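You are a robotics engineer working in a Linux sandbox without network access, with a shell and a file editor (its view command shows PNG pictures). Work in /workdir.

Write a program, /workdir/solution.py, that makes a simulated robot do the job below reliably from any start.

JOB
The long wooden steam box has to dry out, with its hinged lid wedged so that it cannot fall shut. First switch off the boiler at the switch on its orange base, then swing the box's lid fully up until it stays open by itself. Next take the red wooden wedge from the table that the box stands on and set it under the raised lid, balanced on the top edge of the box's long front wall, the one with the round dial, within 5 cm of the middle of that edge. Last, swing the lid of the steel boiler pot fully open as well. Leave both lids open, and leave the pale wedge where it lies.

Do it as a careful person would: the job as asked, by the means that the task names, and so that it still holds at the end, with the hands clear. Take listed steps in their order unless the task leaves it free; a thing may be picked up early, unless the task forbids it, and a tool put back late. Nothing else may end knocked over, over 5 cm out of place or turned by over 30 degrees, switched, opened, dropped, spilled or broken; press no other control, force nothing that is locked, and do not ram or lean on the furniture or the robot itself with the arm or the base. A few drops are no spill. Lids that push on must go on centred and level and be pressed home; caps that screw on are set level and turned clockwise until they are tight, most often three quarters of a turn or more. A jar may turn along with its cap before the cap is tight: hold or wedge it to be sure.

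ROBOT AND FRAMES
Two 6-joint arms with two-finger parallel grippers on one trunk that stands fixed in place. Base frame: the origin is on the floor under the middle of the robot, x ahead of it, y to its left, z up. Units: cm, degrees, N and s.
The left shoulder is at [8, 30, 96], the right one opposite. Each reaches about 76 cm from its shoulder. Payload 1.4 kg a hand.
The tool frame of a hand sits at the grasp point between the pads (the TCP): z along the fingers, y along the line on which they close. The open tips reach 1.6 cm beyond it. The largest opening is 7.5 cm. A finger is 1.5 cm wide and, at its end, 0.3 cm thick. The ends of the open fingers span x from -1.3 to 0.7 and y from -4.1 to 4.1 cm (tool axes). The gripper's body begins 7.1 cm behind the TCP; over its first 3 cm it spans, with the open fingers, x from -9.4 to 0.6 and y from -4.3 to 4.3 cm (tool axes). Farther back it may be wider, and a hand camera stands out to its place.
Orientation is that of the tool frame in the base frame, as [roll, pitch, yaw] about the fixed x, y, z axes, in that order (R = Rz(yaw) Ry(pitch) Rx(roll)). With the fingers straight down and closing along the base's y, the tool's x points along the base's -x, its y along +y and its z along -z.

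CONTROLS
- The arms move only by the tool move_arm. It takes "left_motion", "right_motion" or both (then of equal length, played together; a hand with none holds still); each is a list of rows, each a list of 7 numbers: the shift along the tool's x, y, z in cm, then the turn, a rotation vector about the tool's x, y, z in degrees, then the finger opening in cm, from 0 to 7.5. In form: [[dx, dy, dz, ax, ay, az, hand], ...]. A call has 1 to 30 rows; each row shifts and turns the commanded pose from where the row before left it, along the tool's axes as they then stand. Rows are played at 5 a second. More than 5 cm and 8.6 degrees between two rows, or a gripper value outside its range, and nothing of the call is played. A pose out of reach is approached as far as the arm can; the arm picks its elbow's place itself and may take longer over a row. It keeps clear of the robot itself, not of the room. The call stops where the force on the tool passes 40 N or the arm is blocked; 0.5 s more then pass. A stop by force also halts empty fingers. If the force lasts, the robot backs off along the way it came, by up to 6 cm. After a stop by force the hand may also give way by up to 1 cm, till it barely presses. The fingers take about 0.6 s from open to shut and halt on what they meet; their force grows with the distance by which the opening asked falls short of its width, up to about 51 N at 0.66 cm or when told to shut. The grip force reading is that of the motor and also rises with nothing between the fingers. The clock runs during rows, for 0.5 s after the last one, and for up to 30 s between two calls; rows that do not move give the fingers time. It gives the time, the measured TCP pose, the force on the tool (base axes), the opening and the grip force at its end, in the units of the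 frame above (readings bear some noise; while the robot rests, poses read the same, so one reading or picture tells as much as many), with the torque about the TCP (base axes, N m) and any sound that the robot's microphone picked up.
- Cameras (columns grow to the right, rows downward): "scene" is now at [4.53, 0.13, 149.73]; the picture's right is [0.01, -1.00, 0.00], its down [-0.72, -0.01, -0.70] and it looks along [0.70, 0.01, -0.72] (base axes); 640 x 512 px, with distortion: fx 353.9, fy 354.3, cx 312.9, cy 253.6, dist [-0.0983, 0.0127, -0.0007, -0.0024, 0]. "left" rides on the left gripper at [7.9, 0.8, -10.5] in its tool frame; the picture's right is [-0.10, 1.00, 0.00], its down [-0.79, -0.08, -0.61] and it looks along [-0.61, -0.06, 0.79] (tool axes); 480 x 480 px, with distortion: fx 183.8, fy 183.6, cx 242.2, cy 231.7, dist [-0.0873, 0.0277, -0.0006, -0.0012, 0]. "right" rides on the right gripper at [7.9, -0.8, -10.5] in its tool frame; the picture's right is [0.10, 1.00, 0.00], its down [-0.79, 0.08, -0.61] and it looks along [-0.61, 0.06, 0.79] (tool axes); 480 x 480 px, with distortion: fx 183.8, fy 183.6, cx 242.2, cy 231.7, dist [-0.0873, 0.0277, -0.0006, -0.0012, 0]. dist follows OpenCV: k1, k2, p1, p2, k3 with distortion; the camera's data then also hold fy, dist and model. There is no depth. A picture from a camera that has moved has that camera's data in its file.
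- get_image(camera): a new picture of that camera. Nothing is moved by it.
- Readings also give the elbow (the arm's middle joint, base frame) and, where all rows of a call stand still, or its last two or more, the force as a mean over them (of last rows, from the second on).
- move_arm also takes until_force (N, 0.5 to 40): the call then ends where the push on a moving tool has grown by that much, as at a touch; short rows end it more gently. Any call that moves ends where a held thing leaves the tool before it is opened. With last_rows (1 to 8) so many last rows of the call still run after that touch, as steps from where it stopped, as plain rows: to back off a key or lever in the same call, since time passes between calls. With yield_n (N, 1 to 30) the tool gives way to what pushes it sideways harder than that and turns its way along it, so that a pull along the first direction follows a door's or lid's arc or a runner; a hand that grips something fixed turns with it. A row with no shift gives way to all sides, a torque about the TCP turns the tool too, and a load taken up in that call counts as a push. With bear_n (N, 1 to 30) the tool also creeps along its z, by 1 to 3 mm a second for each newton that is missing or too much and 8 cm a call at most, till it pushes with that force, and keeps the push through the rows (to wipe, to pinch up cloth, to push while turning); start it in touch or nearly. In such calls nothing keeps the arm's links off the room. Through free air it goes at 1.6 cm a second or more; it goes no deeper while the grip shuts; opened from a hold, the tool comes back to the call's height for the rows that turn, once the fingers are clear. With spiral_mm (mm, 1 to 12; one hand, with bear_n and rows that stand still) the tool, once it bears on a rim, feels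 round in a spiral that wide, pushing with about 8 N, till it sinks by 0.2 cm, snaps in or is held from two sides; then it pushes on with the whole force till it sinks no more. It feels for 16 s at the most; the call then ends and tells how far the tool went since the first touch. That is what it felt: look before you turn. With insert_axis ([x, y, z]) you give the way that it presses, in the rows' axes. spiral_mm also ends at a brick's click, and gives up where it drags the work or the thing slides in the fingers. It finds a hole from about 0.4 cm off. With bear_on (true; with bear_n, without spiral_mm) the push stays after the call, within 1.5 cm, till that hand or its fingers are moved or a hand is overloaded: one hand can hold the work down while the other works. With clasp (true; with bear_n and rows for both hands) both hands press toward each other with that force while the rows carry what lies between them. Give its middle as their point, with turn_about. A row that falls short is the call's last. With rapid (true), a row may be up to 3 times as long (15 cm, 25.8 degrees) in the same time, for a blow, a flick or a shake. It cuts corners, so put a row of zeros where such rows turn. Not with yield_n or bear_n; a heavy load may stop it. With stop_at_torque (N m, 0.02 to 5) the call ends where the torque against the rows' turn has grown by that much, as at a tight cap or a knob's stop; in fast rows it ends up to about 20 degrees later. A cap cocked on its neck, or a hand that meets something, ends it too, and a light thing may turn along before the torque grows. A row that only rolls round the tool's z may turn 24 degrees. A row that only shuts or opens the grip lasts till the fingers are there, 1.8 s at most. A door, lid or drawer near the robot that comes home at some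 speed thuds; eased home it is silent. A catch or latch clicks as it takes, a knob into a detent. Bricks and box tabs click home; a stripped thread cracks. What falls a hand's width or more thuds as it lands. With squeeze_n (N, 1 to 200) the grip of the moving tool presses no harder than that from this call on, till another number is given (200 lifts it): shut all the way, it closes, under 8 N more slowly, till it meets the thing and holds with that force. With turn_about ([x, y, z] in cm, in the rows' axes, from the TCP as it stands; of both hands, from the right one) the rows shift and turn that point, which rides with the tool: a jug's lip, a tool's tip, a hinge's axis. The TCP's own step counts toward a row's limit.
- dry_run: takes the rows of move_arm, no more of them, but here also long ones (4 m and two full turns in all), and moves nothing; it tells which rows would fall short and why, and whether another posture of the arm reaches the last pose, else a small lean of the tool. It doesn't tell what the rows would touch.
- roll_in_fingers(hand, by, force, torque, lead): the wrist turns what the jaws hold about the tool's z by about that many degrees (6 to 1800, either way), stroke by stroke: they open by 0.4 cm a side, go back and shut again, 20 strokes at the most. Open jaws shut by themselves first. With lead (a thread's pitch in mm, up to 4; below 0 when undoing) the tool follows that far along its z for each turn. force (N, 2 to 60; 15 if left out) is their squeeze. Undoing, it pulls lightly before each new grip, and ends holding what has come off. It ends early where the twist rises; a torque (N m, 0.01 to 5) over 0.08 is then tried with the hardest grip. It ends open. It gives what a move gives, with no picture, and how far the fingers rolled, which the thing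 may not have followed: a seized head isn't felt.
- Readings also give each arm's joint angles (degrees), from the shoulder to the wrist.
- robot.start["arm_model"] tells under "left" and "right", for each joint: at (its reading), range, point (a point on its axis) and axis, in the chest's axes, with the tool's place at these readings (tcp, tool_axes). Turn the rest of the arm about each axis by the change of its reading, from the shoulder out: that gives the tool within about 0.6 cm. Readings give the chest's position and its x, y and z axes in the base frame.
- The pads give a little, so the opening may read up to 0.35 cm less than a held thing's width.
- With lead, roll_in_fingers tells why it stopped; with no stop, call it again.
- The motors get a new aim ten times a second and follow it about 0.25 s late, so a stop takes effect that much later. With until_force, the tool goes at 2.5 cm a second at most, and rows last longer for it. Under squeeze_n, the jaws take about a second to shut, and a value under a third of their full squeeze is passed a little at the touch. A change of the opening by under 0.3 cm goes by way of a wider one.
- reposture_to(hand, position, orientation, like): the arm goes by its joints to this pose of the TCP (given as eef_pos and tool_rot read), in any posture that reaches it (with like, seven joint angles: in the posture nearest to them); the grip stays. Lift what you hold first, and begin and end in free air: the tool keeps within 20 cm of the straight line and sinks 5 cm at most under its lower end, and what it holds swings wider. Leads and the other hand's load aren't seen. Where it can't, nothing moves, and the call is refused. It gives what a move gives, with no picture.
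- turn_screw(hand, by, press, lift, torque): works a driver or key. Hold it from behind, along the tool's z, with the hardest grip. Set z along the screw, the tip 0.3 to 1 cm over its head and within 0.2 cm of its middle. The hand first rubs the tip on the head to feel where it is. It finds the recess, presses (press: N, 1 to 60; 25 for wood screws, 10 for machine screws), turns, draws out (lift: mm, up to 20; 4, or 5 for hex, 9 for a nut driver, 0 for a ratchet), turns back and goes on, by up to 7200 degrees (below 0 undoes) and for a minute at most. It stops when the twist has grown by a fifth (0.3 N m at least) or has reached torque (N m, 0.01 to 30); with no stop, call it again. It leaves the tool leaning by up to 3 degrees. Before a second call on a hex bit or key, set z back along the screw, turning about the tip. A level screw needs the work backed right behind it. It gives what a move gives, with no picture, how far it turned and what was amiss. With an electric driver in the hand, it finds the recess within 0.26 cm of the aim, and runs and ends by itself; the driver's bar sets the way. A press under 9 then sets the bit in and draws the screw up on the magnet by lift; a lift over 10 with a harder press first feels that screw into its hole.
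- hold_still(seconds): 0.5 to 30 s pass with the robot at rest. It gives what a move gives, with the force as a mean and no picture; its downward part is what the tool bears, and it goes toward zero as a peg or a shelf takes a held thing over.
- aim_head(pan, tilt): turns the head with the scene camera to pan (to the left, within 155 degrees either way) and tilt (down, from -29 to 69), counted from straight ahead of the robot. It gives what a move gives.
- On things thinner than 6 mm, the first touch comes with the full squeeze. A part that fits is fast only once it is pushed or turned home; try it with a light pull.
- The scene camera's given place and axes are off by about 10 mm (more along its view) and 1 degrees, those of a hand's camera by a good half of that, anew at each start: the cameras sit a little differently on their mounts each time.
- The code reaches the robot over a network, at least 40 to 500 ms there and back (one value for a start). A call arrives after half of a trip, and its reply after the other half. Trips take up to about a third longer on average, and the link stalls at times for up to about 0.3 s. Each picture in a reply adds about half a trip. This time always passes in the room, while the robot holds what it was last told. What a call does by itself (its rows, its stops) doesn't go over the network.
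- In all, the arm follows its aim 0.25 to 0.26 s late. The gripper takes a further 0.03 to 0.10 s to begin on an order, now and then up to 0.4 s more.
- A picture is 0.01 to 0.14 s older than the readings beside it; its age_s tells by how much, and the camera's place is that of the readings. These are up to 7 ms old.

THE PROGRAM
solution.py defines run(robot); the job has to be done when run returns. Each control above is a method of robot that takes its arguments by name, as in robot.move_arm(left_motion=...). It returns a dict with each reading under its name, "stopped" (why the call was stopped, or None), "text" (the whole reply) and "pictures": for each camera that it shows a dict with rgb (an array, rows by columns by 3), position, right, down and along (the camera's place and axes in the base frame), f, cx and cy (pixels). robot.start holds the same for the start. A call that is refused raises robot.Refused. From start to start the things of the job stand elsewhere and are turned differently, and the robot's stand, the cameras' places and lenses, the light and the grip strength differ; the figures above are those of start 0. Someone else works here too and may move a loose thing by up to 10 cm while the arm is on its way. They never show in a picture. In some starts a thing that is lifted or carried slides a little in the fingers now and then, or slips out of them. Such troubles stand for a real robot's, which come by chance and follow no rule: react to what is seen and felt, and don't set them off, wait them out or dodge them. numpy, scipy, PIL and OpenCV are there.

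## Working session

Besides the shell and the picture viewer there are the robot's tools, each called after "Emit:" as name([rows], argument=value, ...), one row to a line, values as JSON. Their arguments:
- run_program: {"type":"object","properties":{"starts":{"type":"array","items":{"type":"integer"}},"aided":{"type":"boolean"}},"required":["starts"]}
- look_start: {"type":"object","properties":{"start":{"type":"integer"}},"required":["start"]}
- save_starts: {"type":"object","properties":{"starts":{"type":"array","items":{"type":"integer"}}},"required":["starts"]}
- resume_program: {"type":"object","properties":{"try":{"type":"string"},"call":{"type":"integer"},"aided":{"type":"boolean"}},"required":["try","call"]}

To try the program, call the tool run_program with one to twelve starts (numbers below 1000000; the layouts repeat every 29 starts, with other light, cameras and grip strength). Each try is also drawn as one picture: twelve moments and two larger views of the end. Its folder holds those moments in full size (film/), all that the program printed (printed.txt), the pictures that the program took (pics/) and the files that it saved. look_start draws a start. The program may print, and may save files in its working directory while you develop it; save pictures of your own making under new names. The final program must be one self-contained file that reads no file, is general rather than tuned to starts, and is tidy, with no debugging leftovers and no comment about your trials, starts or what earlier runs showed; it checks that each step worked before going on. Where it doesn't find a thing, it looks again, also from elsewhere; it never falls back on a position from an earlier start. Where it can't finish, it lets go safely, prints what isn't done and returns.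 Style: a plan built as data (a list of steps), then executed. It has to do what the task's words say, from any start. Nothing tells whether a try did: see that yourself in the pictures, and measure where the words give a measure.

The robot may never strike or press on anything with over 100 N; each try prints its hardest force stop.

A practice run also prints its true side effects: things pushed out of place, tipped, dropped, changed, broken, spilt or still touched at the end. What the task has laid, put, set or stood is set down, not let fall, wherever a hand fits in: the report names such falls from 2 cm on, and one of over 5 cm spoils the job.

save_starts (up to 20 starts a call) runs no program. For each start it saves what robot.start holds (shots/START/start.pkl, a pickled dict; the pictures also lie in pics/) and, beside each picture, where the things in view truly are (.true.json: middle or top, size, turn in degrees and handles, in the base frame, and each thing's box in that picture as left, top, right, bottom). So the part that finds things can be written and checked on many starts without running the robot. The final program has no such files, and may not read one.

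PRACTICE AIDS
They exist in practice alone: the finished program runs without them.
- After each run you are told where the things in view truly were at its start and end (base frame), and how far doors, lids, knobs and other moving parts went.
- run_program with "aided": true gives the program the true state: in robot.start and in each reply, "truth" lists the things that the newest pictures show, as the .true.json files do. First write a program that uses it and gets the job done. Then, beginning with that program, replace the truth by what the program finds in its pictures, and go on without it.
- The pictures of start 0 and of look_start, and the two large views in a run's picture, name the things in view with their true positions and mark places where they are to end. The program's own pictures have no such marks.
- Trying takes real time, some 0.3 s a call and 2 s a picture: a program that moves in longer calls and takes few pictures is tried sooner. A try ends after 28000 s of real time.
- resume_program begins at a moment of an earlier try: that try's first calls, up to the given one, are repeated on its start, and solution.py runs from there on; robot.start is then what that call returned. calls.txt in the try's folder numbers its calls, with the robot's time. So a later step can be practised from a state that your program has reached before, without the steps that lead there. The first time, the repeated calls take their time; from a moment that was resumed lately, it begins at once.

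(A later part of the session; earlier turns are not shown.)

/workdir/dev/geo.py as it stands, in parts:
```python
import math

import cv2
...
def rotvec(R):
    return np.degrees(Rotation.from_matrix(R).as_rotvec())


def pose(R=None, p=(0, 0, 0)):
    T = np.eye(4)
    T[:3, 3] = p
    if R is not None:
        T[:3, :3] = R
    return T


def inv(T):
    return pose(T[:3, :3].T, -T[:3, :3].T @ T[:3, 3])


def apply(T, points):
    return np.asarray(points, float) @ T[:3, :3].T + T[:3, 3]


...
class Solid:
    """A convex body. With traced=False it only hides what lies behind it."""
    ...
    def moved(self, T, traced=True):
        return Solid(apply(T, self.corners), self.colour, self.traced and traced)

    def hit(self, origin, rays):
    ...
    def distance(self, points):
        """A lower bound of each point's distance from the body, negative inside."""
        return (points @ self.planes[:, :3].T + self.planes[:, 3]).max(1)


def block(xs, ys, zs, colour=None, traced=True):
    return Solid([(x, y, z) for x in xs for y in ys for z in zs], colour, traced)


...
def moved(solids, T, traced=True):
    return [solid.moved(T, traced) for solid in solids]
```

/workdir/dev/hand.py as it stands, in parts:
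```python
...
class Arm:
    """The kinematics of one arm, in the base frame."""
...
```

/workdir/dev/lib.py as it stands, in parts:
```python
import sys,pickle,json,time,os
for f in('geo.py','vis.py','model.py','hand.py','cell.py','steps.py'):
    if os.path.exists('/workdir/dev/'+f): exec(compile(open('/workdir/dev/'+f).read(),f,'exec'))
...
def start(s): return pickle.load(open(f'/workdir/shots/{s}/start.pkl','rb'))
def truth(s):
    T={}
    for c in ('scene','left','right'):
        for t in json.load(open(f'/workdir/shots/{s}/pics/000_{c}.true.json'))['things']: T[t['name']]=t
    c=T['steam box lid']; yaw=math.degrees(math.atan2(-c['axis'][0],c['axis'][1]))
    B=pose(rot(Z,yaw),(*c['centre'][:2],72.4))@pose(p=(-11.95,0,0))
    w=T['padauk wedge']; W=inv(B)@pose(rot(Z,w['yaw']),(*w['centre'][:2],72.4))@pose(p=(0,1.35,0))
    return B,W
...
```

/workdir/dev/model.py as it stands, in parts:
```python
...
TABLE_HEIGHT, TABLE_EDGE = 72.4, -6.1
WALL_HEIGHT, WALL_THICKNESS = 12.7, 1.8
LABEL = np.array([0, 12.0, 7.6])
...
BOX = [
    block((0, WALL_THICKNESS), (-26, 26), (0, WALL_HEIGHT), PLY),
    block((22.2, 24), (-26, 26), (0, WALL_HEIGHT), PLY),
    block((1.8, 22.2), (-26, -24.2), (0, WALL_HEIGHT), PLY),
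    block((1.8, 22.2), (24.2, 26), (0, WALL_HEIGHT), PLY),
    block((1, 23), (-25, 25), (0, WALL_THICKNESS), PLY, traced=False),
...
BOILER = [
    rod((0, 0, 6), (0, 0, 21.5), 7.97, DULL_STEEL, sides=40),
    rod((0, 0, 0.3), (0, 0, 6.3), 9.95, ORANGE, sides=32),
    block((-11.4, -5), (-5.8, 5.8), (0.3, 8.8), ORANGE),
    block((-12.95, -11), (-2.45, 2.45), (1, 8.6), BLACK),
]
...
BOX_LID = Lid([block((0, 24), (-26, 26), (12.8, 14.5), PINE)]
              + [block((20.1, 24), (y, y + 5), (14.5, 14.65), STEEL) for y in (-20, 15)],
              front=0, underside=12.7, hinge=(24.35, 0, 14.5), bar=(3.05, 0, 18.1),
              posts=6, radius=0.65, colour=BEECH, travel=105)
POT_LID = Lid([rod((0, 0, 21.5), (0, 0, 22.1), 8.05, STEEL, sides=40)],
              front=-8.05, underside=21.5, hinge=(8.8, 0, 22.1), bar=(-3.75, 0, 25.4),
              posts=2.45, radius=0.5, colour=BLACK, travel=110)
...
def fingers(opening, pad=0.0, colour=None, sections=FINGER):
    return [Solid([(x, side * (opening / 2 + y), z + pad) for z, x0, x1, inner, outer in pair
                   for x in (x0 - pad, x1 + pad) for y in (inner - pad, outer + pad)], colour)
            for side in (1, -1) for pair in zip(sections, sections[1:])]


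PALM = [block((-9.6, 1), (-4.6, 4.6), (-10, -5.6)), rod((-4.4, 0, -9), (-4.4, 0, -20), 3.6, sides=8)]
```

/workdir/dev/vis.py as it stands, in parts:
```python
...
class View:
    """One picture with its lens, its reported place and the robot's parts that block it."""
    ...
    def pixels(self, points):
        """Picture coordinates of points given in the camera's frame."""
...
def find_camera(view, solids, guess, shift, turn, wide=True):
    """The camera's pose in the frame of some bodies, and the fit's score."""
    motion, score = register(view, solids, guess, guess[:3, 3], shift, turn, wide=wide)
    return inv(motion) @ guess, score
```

View /workdir/start0/pics/000_scene.png

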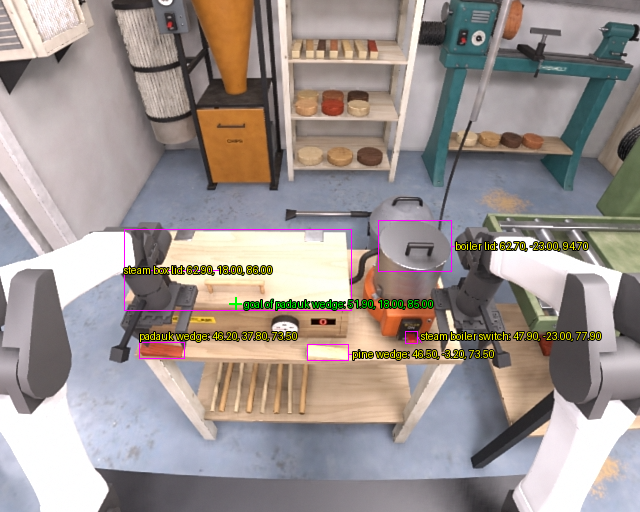

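```bash
cd /workdir && ls runs; ls runs/006_start0; cat runs/006_start0/printed.txt | cut -c1-220 | head -150; cat shots/0/pics/000_scene.true.json | head -c 3500
```

```text
003_start0
004_start0
005_start0
006_start0
calls.txt
film
film.png
log.pkl
pics
printed.txt
solution.py
calib left 0.8950143910622341 [-0.44  0.42 -0.05 -0.08  0.32 -0.25]
  look la 0.73 [-0.33 -0.35  0.73 -0.11 -3.17 -0.12]
  look lb 0.7 [-0.16  0.16  0.02 -0.07 -0.12 -0.2 ]
  look lc 0.73 [-0.07 -0.11 -0.2  -0.1  -0.23 -0.34]
 th 3 true -0.0 err [-0.5  0.1 -0.6  1.2] dq [-0.2 -3.  -2.3 -4.7  2.6 -1.1] F [-0.  0. 10.] [1.5, -1.6, -10.7] w 7.45 
 th 3 true -0.0 err [-0.5  0.1 -0.6  1.7] dq [-0.3 -3.1 -2.6 -6.2  2.8 -1. ] F [ 1.  1. 10.] [-4.9, 0.4, -9.2] w 7.44 
 th 3 true 0.0 err [-0.5  0.1 -0.6  1.8] dq [-0.5 -3.3 -2.5 -8.1  2.8 -1.3] F [ 1.  1. 10.] [-4.9, 0.4, -9.0] w 7.44 
 th 3 true 0.1 err [-0.5  0.1 -0.5  1.6] dq [-0.6 -3.3 -2.5 -9.9  3.  -1.9] F [ 2.  1. 10.] [-2.3, -2.1, -7.9] w 7.43 
 th 3 true 0.2 err [-0.4  0.1 -0.5  1.3] dq [ -0.6  -3.3  -2.7 -11.    3.1  -2.4] F [ 3.  1. 10.] [-2.3, -3.8, -7.3] w 7.41 
 th 6 true 3.3 err [-0.4  0.1 -0.5  0.3] dq [ -0.8  -3.3  -3.8 -10.3   2.9  -2.9] F [7. 1. 9.] [-11.3, 0.8, -8.5] w 7.4 
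 th 6 true 4.0 err [-0.4  0.2 -0.1  0.8] dq [ -0.9  -3.   -4.  -11.5   2.5  -3. ] F [9. 0. 8.] [-8.7, -1.8, -7.7] w 7.4 
 th 10 true 7.8 err [-0.5  0.1 -0.2  0.8] dq [ -1.2  -2.7  -4.2 -12.6   1.9  -3.5] F [12.  1.  7.] [-15.9, 0.3, -7.1] w 7.42 
  look l10 0.73 [-0.21 -0.1  -0.13  0.3   0.75 -0.5 ]
 th 15 true 18.3 err [ 0.5  0.1  1.7 -2.9] dq [ -1.3  -1.5  -4.  -11.3   0.3  -3.4] F [15.  0.  4.] [-11.6, -0.5, -4.9] w 7.43 
 th 15 true 22.5 err [ 1.3  0.   2.8 -5.4] dq [-1.2 -0.4 -2.8 -8.2 -1.5 -2.2] F [14.  0.  1.] [-14.3, 1.7, -1.5] w 7.43 
 th 15 true 21.4 err [ 1.2 -0.1  2.3 -4.1] dq [-0.9  0.5 -1.6 -5.9 -1.9 -1.2] F [12. -0. -2.] [-8.3, -1.5, 1.2] w 7.43 
 th 15 true 16.3 err [ 0.3 -0.1  0.4 -0.7] dq [-0.7  0.7 -1.4 -5.3 -1.1 -1. ] F [11. -0. -3.] [-9.8, -0.3, 1.0] w 7.44 
 th 20 true 15.6 err [-0.9 -0.1 -1.3  3.2] dq [-1.   0.5 -1.8 -8.  -0.2 -2.2] F [13. -0. -3.] [-15.1, 0.0, 1.1] w 7.4 
 th 20 true 15.6 err [-0.8 -0.1 -1.2  2.9] dq [ -1.3   0.3  -2.3 -10.2   0.4  -3.1] F [15.  0. -2.] [-14.5, -0.9, 0.7] w 7.4 
 th 20 true 18.2 err [-0.3 -0.  -0.5  0.5] dq [ -1.5  -0.   -2.8 -10.1  -0.   -2.7] F [17.  1. -1.] [-17.3, 0.5, -0.1] w 7.4 
 th 25 true 27.5 err [ 0.7 -0.1  0.9 -3. ] dq [-1.5 -0.3 -2.7 -6.7 -0.3 -2.2] F [14.  1.  1.] [-13.9, 0.5, -2.4] w 7.43 
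 th 25 true 27.7 err [ 0.7 -0.1  0.9 -2.2] dq [-1.3 -0.7 -2.1 -4.6 -0.5 -1.4] F [9. 1. 2.] [-10.6, 0.3, -2.8] w 7.44 
 th 25 true 26.9 err [ 0.5 -0.1  0.5 -1.4] dq [-1.2 -1.  -1.4 -3.5 -0.6 -0.9] F [5. 2. 2.] [-6.1, -1.7, -0.6] w 7.44 
 th 25 true 26.2 err [ 0.4 -0.1  0.4 -0.7] dq [-1.1 -1.2 -0.8 -3.1 -0.5 -0.7] F [1. 2. 3.] [-2.4, -4.1, -1.1] w 7.45 
 th 30 true 26.2 err [-1.  -0.  -1.   3.3] dq [-1.4 -0.4 -1.5 -6.7 -0.1 -2. ] F [9. 2. 1.] [-10.5, -1.8, -0.8] w 7.43 
 th 30 true 28.7 err [-0.3 -0.  -0.3  0.5] dq [-1.5 -0.1 -2.3 -6.8  0.3 -2.1] F [14.  1. -0.] [-10.7, -0.3, -1.1] w 7.43 
 th 35 true 35.7 err [ 0.2 -0.1  0.3 -0.9] dq [-1.4 -0.1 -2.4 -5.6  0.6 -1.4] F [13.  1.  1.] [-10.2, -0.6, -1.8] w 7.44 
  look l35 0.54 [-0.01 -0.18 -0.21  0.01  0.41 -1.27]
s 5.935919773815073
 th 35 true 35.5 err [ 0.2  0.   0.1 -0.8] dq [-1.3 -0.4 -2.4 -4.3  0.7 -0.9] F [12.  1.  1.] [-11.5, -0.2, -3.4] w 5.89 
 th 35 true 34.8 err [ 0.1  0.  -0.2 -0. ] dq [-1.2 -0.8 -2.2 -4.1  0.6 -0.9] F [9. 1. 2.] [-9.5, -0.3, -4.5] w 4.55 
 th 36 true 35.4 err [ 0.2  0.1 -0.2  1.1] dq [-0.9 -1.3 -0.8 -6.2  0.9 -1.1] F [1. 2. 3.] [-4.5, -2.1, -2.3] w 3.02 
  look ld 0.66 [ 0.05 -0.25 -0.18  0.18  0.69 -0.69]
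 th 42 true 31.4 err [-0.2  0.6 -3.9  5.7] dq [ 0.  -3.8 -1.7 -8.7  2.7 -2.3] F [-7.  1. 10.] [6.3, -2.7, -8.8] w 3.59 
 th 42 true 40.0 err [-0.5  0.6 -0.2  0.5] dq [ 0.2 -3.  -2.8 -9.1  1.9 -2.3] F [ 1. -1.  9.] [-1.3, 1.4, -10.5] w 3.58 
 th 42 true 42.8 err [-0.2  0.5  0.7 -1.2] dq [ 0.3 -2.2 -3.2 -8.4  0.5 -1.9] F [ 6. -2.  7.] [-4.6, 1.8, -6.4] w 3.58 
 th 42 true 43.5 err [-0.   0.4  0.9 -1.4] dq [ 0.4 -1.6 -3.2 -7.7 -0.7 -1.5] F [ 9. -3.  6.] [-9.3, 3.7, -5.3] w 3.54 
 th 42 true 43.6 err [-0.   0.3  1.  -1.2] dq [ 0.4 -0.9 -3.  -7.4 -1.8 -1. ] F [11. -3.  4.] [-7.8, 3.5, -5.2] w 3.54 
  look le 0.53 [ 0.28  0.13 -0.19  0.86  1.17  0.43]
 th 50 true 50.5 err [-0.1 -0.1  0.6 -0.7] dq [ 0.1 -0.5 -2.8 -7.3 -2.2 -1. ] F [13. -3.  4.] [-9.9, 3.2, -5.4] w 6.0 
 th 50 true 51.0 err [ 0.1  0.   0.7 -1.1] dq [ 0.1 -0.2 -2.5 -6.6 -2.5 -1.1] F [13. -3.  3.] [-10.7, 2.5, -2.5] w 6.0 
 th 50 true 51.3 err [ 0.1 -0.2  0.6 -1.1] dq [-0.  -0.2 -2.3 -5.7 -2.3 -0.9] F [12. -2.  3.] [-7.0, 1.8, 0.8] w 6.0 
 th 50 true 51.3 err [ 0.2 -0.1  0.7 -1.2] dq [ 0.  -0.1 -1.9 -4.8 -2.  -0.7] F [10. -2.  2.] [-4.1, -0.4, -1.6] w 6.01 
 th 50 true 51.3 err [ 0.2 -0.1  0.6 -1.1] dq [ 0.1 -0.  -1.6 -4.  -1.8 -0.5] F [ 8. -2.  2.] [-6.4, 0.6, -0.4] w 5.98 
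 th 60 true 58.7 err [-0.1 -0.3 -0.5  1. ] dq [-0.3 -0.1 -1.5 -5.  -2.  -1.1] F [ 9. -1.  2.] [-14.1, 3.4, -2.6] w 5.98 
  look l60 0.48 [ 0.29 -0.26 -0.05  0.61  1.46  0.55]
 th 70 true 69.6 err [-0.  -0.3 -0.2  0.1] dq [-0.4 -0.1 -1.8 -4.8 -1.4 -1. ] F [11. -1.  3.] [-10.5, 2.7, -2.1] w 5.98 
 th 80 true 81.0 err [ 0.1 -0.3  1.2 -2.2] dq [-0.4 -0.  -1.2 -3.2 -0.5 -0.8] F [ 9. -0.  2.] [-5.6, 2.1, -0.1] w 5.97 
 th 80 true 81.2 err [ 0.1 -0.2  1.6 -3. ] dq [-0.5  0.1 -0.5 -0.8  0.2 -0.3] F [5. 0. 1.] [-2.7, -0.4, -1.0] w 5.97 
 th 80 true 81.2 err [ 0.1  0.3  1.2 -2. ] dq [-0.2  0.2  0.1  0.6  0.3  0.2] F [ 1.  0. -0.] [-0.4, 0.0, 0.9] w 5.97 
 th 80 true 81.2 err [ 0.1  0.2  0.5 -0.4] dq [-0.   0.3  0.6  0.4  0.2  0.4] F [-2.  0. -1.] [0.2, 0.5, 2.3] w 5.97 
 th 85 true 83.7 err [-0.4  0.1 -0.5  0.9] dq [-0.2  0.9 -0.7  0.1 -0.7  0.5] F [ 9. -1.  0.] [-11.9, 3.1, -0.7] w 5.97 
 th 90 true 89.8 err [-0.1  0.1 -0.3  0.6] dq [-0.3  0.9 -0.7 -0.4 -1.4 -0.1] F [10. -1.  0.] [-9.6, 3.2, -0.8] w 5.97 
  look l90 0.59 [-0.28 -0.47 -0.31  0.52 -0.68  0.02]
 th 95 true 95.4 err [ 0.1  0.  -0.3  0.5] dq [-0.2  0.7 -0.4 -1.  -1.3 -0.3] F [ 9. -1.  0.] [-9.5, 2.5, -0.3] w 5.97 
 th 100 true 100.6 err [ 0.1 -0.2  0.1 -0.5] dq [-0.2  0.3  0.1 -0.6 -0.9 -0.1] F [ 2.  0. -0.] [-6.5, 1.9, 0.1] w 5.97 
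 th 103 true 103.2 err [-0.  -0.3  0.3 -0.5] dq [-0.3  0.3  0.1 -0.2 -0.3  0.1] F [ 2.  0. -0.] [-7.5, 1.3, -0.4] w 5.97 
  look l103 0.63 [ 0.23 -0.07 -0.24  0.5   0.5  -0.27]
  look lf 0.66 [ 0.09 -0.13  0.11 -0.08  0.27 -0.  ]
  look lg 0.82 [ 0.32 -0.39  0.25 -0.18  0.4  -0.04]
  look lh 0.77 [-0.11  0.03  0.05 -0.02 -0.54  0.2 ]
  look li 0.55 [ 0.05 -0.04 -0.02 -0.16 -0.44 -0.11]
  look lj 0.76 [-0.06  0.16  0.15 -0.05  0.12  0.04]
                                                                                                                                                                                                                            
Traceback (most recent call last):
  File "solution.py", line 582, in run
    h = Hand(c, side)
  File "solution.py", line 432, in __init__
    self.arm = Arm(cell.readings, side)
               ~~~^^^^^^^^^^^^^^^^^^^^^
  File "solution.py", line 393, in __init__
    model = {key: np.array(value, float) for key, value in start["arm_model"][side].items()}
                                                           ~~~~~^^^^^^^^^^^^^
KeyError: 'arm_model'
{"time_s": 0.0, "things": [{"name": "steam boiler switch", "centre": [47.9, -23.0, 77.9], "handles": [[47.1, -23.0, 78.3]], "moves": "turns", "axis": [0.0, 1.0, 0.0], "pivot": [49.7, -23.0, 77.2], "now": 50.0, "shut_open": [0.0, 50.0], "box": [405, 331, 417, 343]}, {"name": "steam box lid", "centre": [62.9, 18.0, 86.0], "handles": [[54.0, 18.0, 90.5]], "moves": "turns", "axis": [0.0, 1.0, 0.0], "pivot": [75.3, 5.0, 86.9], "now": -0.0, "shut_open": [0.0, 105.0], "box": [124, 229, 351, 310]}, {"name": "padauk wedge", "centre": [46.2, 37.8, 73.5], "size": [3.0, 10.0, 2.2], "yaw": 0.0, "tilt": 0, "foot_top_z": [72.4, 74.6], "box": [139, 342, 184, 358]}, {"name": "boiler lid",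 "centre": [62.7, -23.0, 94.7], "handles": [[59.0, -23.0, 97.8]], "moves": "turns", "axis": [0.0, 1.0, 0.0], "pivot": [71.5, -23.0, 94.5], "now": -0.0, "shut_open": [0.0, 110.0], "box": [378, 220, 451, 271]}, {"name": "pine wedge", "centre": [46.5, -3.2, 73.5], "size": [3.0, 10.0, 2.2], "yaw": 0.0, "tilt": 0, "foot_top_z": [72.4, 74.6], "box": [307, 344, 348, 360]}]}
```

View /workdir/runs/006_start0/film.png

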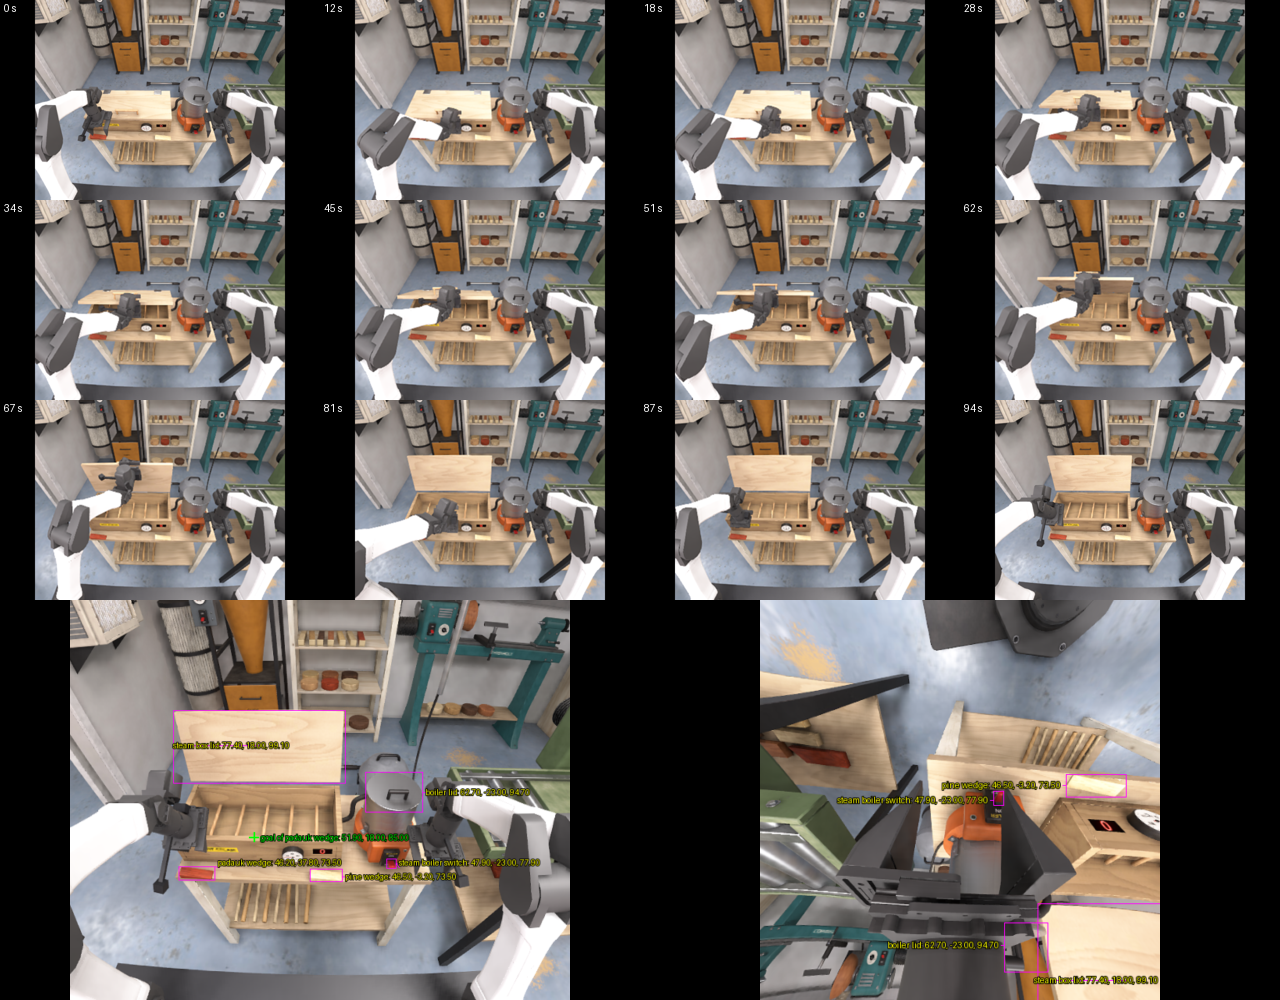

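```bash
cd /workdir/dev && cat > /tmp/a.py <<'E'
exec(open('/workdir/dev/lib.py').read())
s=start(0); print(s.keys())
a=Arm(s,'left'); print(a.home,a.low,a.high); print(a.points); print(a.axes); print(a.tool)
for k in range(29):
    B,W=truth(k); print(k,B[:3,3],rotvec(B[:3,:3])[2].round(1),W[:2,3],rotvec(W[:3,:3])[2].round(1),start(k)['head pan, tilt'])
E
PYTHONPATH=. python3 /tmp/a.py; cat ../runs/006_start0/calls.txt | head -5 | cut -c1-200
```

```text
1 1.6 s move_arm
2 1.8 s get_image
3 2.3 s get_image
4 6.3 s move_arm
5 6.5 s get_imageTraceback (most recent call last):
  File "/tmp/a.py", line 1, in <module>
    exec(open('/workdir/dev/lib.py').read())
    ~~~~^^^^^^^^^^^^^^^^^^^^^^^^^^^^^^^^^^^^
  File "<string>", line 3, in <module>
  File "geo.py", line 3, in <module>
    import cv2
ModuleNotFoundError: No module named 'cv2'
```

```bash
cd /workdir/dev && sed -i '1a sys.path.insert(0,"/workdir/dev")' lib.py && python3 /tmp/a.py
```

```text
dict_keys(['stopped', 'text', 'time_s', 'left_eef_pos', 'left_tool_rot', 'left_ft_force', 'left_moment', 'left_gripper_width', 'left_gripper_force', 'left_joint angles', 'left_elbow', 'right_eef_pos', 'right_tool_rot', 'right_ft_force', 'right_moment', 'right_gripper_width', 'right_gripper_force', 'right_joint angles', 'right_elbow', 'chest position', 'chest axes', 'head pan, tilt', 'pictures', 'arm_model'])
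[-0.31 26.43 92.72 61.27 89.6  -0.26] [-145.  -85.    5.  -85.    5. -115.] [170. 115. 172.  85. 175. 115.]
[[  6.02  30.01  91.91]
 [  8.02  30.02  96.  ]
 [ 19.77  30.08 119.64]
 [ 44.09  30.21 112.95]
 [ 47.99  30.24 105.52]
 [ 44.01  30.19 102.02]]
[[ 0.    0.   -1.  ]
 [-0.01  1.    0.  ]
 [-0.01  1.    0.  ]
 [-0.01  1.    0.  ]
 [ 1.    0.01 -0.01]
 [ 0.01  0.01  1.  ]]
[[-1.   -0.   -0.01 39.51]
 [-0.    1.   -0.01 30.1 ]
 [ 0.01 -0.01 -1.   88.95]
 [ 0.    0.    0.    1.  ]]
0 [50.95 18.   72.4 ] 0.0 [-4.75 21.15] 0.0 [0.8, 45.7]
1 [45.95  8.   72.4 ] 0.0 [-4.75 23.25] 0.0 [-6.7, 48.5]
2 [50.95 13.   72.4 ] 0.0 [-4.75 22.65] 0.0 [4.9, 51.6]
3 [45.95 13.   72.4 ] 0.0 [-4.75 13.35] 0.0 [2.1, 44.7]
4 [50.95 13.   72.4 ] 0.0 [-4.75  9.85] 0.0 [2.3, 45.7]
5 [50.95 13.   72.4 ] 0.0 [-4.75 12.75] 0.0 [1.9, 45.7]
6 [50.95 13.   72.4 ] 0.0 [-4.75  9.05] 0.0 [4.0, 51.7]
7 [50.95 13.   72.4 ] 0.0 [-4.75 15.35] 0.0 [8.0, 45.4]
8 [45.95 13.   72.4 ] 0.0 [-4.75 14.35] 0.0 [2.7, 50.9]
9 [45.95 13.   72.4 ] 0.0 [-4.75 23.75] 0.0 [-1.3, 51.4]
10 [50.95 18.   72.4 ] 0.0 [-4.75  8.75] 0.0 [11.3, 53.0]
11 [50.95 13.   72.4 ] 0.0 [-4.75 24.35] 0.0 [7.4, 51.7]
12 [50.95 23.   72.4 ] 0.0 [-4.75  8.55] 0.0 [3.5, 49.5]
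13 [50.95 13.   72.4 ] 0.0 [-4.75 11.95] 0.0 [5.3, 49.6]
14 [50.95 13.   72.4 ] 0.0 [-4.75 13.65] 0.0 [1.3, 45.3]
15 [50.95 13.   72.4 ] 0.0 [-4.75 14.35] 0.0 [2.4, 41.7]
16 [50.95 13.   72.4 ] 0.0 [-4.75 13.85] 0.0 [1.6, 46.5]
17 [50.95 13.   72.4 ] 0.0 [-4.75 24.85] 0.0 [-1.2, 43.0]
18 [30.35 48.75 72.4 ] 45.0 [-4.74 22.99] 0.0 [47.7, 47.9]
19 [45.95 13.   72.4 ] 0.0 [-4.75 10.35] 0.0 [3.1, 49.8]
20 [45.95 13.   72.4 ] 0.0 [-4.75 11.45] 0.0 [4.6, 54.5]
21 [50.95 18.   72.4 ] 0.0 [-4.75 12.75] 0.0 [8.1, 46.6]
22 [45.95 13.   72.4 ] 0.0 [-4.75 14.15] 0.0 [0.3, 46.0]
23 [50.95 13.   72.4 ] 0.0 [-4.75 22.35] 0.0 [-4.4, 40.5]
24 [50.95 13.   72.4 ] 0.0 [-4.75 14.15] 0.0 [0.6, 39.3]
25 [50.95 13.   72.4 ] 0.0 [-4.75 21.85] 0.0 [-4.8, 41.5]
26 [50.95  3.   72.4 ] 0.0 [-2.45 18.35] 0.0 [-3.8, 47.3]
27 [50.95 18.   72.4 ] 0.0 [-4.75 12.25] 0.0 [1.9, 51.5]
28 [50.95 13.   72.4 ] 0.0 [-4.75 22.15] 0.0 [3.8, 45.2]
```

```bash
cd /workdir/dev && python3 - <<'E'
import re
g=open('geo.py').read()
g=g.replace("import math\n","import copy\nimport functools\nimport itertools\nimport math\nfrom collections import namedtuple\n")
g=g.replace("""        return Solid(apply(T, self.corners), self.colour, self.traced and traced)
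""","""        other = copy.copy(self)
        other.traced = self.traced and traced
        other.corners, other.planes = apply(T, self.corners), self.planes @ inv(T)
        other.edges = np.concatenate([apply(T, self.edges[:, :2]), self.edges[:, 2:] @ T[:3, :3].T], 1)
        return other
""")
g=g.rstrip()+'''


def wireframe(solids, spacing=1.2):
    """Points along the edges of some bodies."""
    return np.concatenate([np.linspace(a, b, 2 + int(np.linalg.norm(b - a) / spacing))
                           for solid in solids for a, b, _, _ in solid.edges])


def gap(points, solids):
    return min(solid.distance(points).min() for solid in solids)
'''
open('geo.py','w').write(g)
m=open('model.py').read()
m=m.replace("WALL_HEIGHT, WALL_THICKNESS = 12.7, 1.8","WALL_HEIGHT, WALL_THICKNESS = 12.6, 1.8")
m=m.rstrip()+'''
HAND_CAMERA = block((6, 11), (-3, 3), (-13.8, -8.8))
TRUNK = block((-20, 12), (-36, 36), (0, 100))
LINK_RADIUS = 4.0


@functools.lru_cache(maxsize=None)
def hand_points(opening):
    return wireframe(fingers(opening) + PALM + [HAND_CAMERA])
'''
open('model.py','w').write(m)
E
cat > /tmp/a.py <<'E'
exec(open('/workdir/dev/lib.py').read())
# colour statistics of things
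for k in range(29):
    s=start(k); B,W=truth(k); out=[]
    v=View(s['pictures']['scene'])
    sol=BOX+BOX_LID.solids+moved(BOILER+POT_LID.solids,pose(p=(11.85,-41,0)))
    cam,sc=find_camera(v,sol,inv(B)@v.pose,1.5,1.5)
    hsv=cv2.cvtColor(v.rgb,cv2.COLOR_RGB2HSV)
    for P in ([(0,y,z) for y in(7,9,11,15,17) for z in (6.8,8.4)],[(.45,-41+y,z) for y in(-4,4) for z in (2,4,7)],apply(W,[(0,y,1.4) for y in(-3,-2,0,1,2)]),[(3,y,18.7) for y in (-4,-2,0)],[(0,y,3) for y in (-4,-2,0)]):
        px=v.pixels(apply(inv(cam),P)).round().astype(int)
        out.append(np.median(hsv[px[:,1],px[:,0]],0).astype(int))
    print(k,round(sc,2),*out)
E
python3 /tmp/a.py
```

```text
0 0.65 [ 21 158 218] [  9 198 172] [  5 183 194] [ 27  55 255] [ 14 107 180]
1 0.67 [ 22 171 232] [ 10 192 171] [  6 181 205] [ 25  68 255] [ 16 118 156]
2 0.66 [ 23 142 211] [ 10 188 134] [  6 175 155] [ 20  70 239] [ 15  99 141]
3 0.65 [ 24 162 190] [ 10 180 146] [  6 172 177] [ 22  64 237] [ 17  93 137]
4 0.64 [ 23 171 153] [ 10 149 104] [  6 172 162] [ 20  74 219] [ 17 100 124]
5 0.66 [ 24 158 178] [ 10 182 126] [  6 172 160] [ 21  72 212] [ 17 104 129]
6 0.59 [ 23 159 193] [ 10 135 122] [  6 185 174] [ 23  55 215] [ 15 111 149]
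7 0.7 [ 23 156 197] [ 10 169 167] [  6 168 187] [ 19  73 244] [ 17  95 153]
8 0.68 [ 23 158 187] [  9 178 159] [  5 173 184] [ 19  61 247] [ 16  90 152]
9 0.67 [ 23 150 222] [ 10 137 136] [  6 177 204] [ 26  49 255] [ 16 103 180]
10 0.67 [ 21 151 195] [  9 193 159] [  6 173 217] [ 22  56 255] [ 15 106 172]
11 0.65 [ 24 172 173] [ 11 185 148] [  7 184 174] [ 28  51 247] [ 18 104 150]
12 0.64 [ 22  16 115] [ 10 201 181] [  6 170 229] [ 30  61 255] [ 17 110 184]
13 0.66 [ 22 160 247] [  9 129 157] [  5 177 207] [ 23  59 252] [ 14 100 192]
14 0.65 [ 22 167 195] [ 10 111 110] [  6 186 170] [ 19  84 245] [ 15 111 133]
15 0.67 [ 21 169 199] [  9 183 134] [  6 184 180] [ 19  86 252] [ 15 115 148]
16 0.69 [ 21 166 196] [  9 183 144] [  5 174 192] [ 20  76 255] [ 15 109 150]
17 0.64 [ 23 165 198] [ 10 178 147] [  6 178 156] [ 20  73 247] [ 16 102 145]
18 0.56 [ 23 145 205] [ 10 188 208] [  6 176 156] [80  3 94] [  0   0 255]
19 0.64 [ 23 156 209] [ 10 181 197] [  6 175 215] [ 21  67 234] [ 15 110 181]
20 0.66 [ 23 162 201] [ 10 174 167] [  6 175 204] [ 24  51 245] [ 16  99 162]
21 0.65 [ 23 162 174] [ 10 197 161] [  7 179 176] [ 20  85 239] [ 17 109 153]
22 0.67 [ 22 153 238] [  9 192 207] [  6 185 233] [ 28  51 255] [ 15 114 190]
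23 0.64 [ 21 176 195] [ 10 164 119] [  6 184 159] [ 17  98 248] [ 15 121 140]
24 0.66 [ 22 161 202] [  9 159 155] [  6 173 214] [ 24  52 254] [ 16 100 165]
25 0.65 [ 23 173 195] [ 20 102 130] [  6 178 154] [ 20  83 252] [ 16 105 161]
26 0.68 [ 23 156 211] [ 64  35 108] [  5 163 171] [ 22  54 255] [ 14  93 138]
27 0.64 [ 24 139 228] [ 10 198 195] [  6 182 201] [ 19  89 250] [ 17 108 189]
28 0.67 [ 22 171 181] [  9 135 141] [  6 177 189] [ 23  60 255] [ 15 105 163]
```

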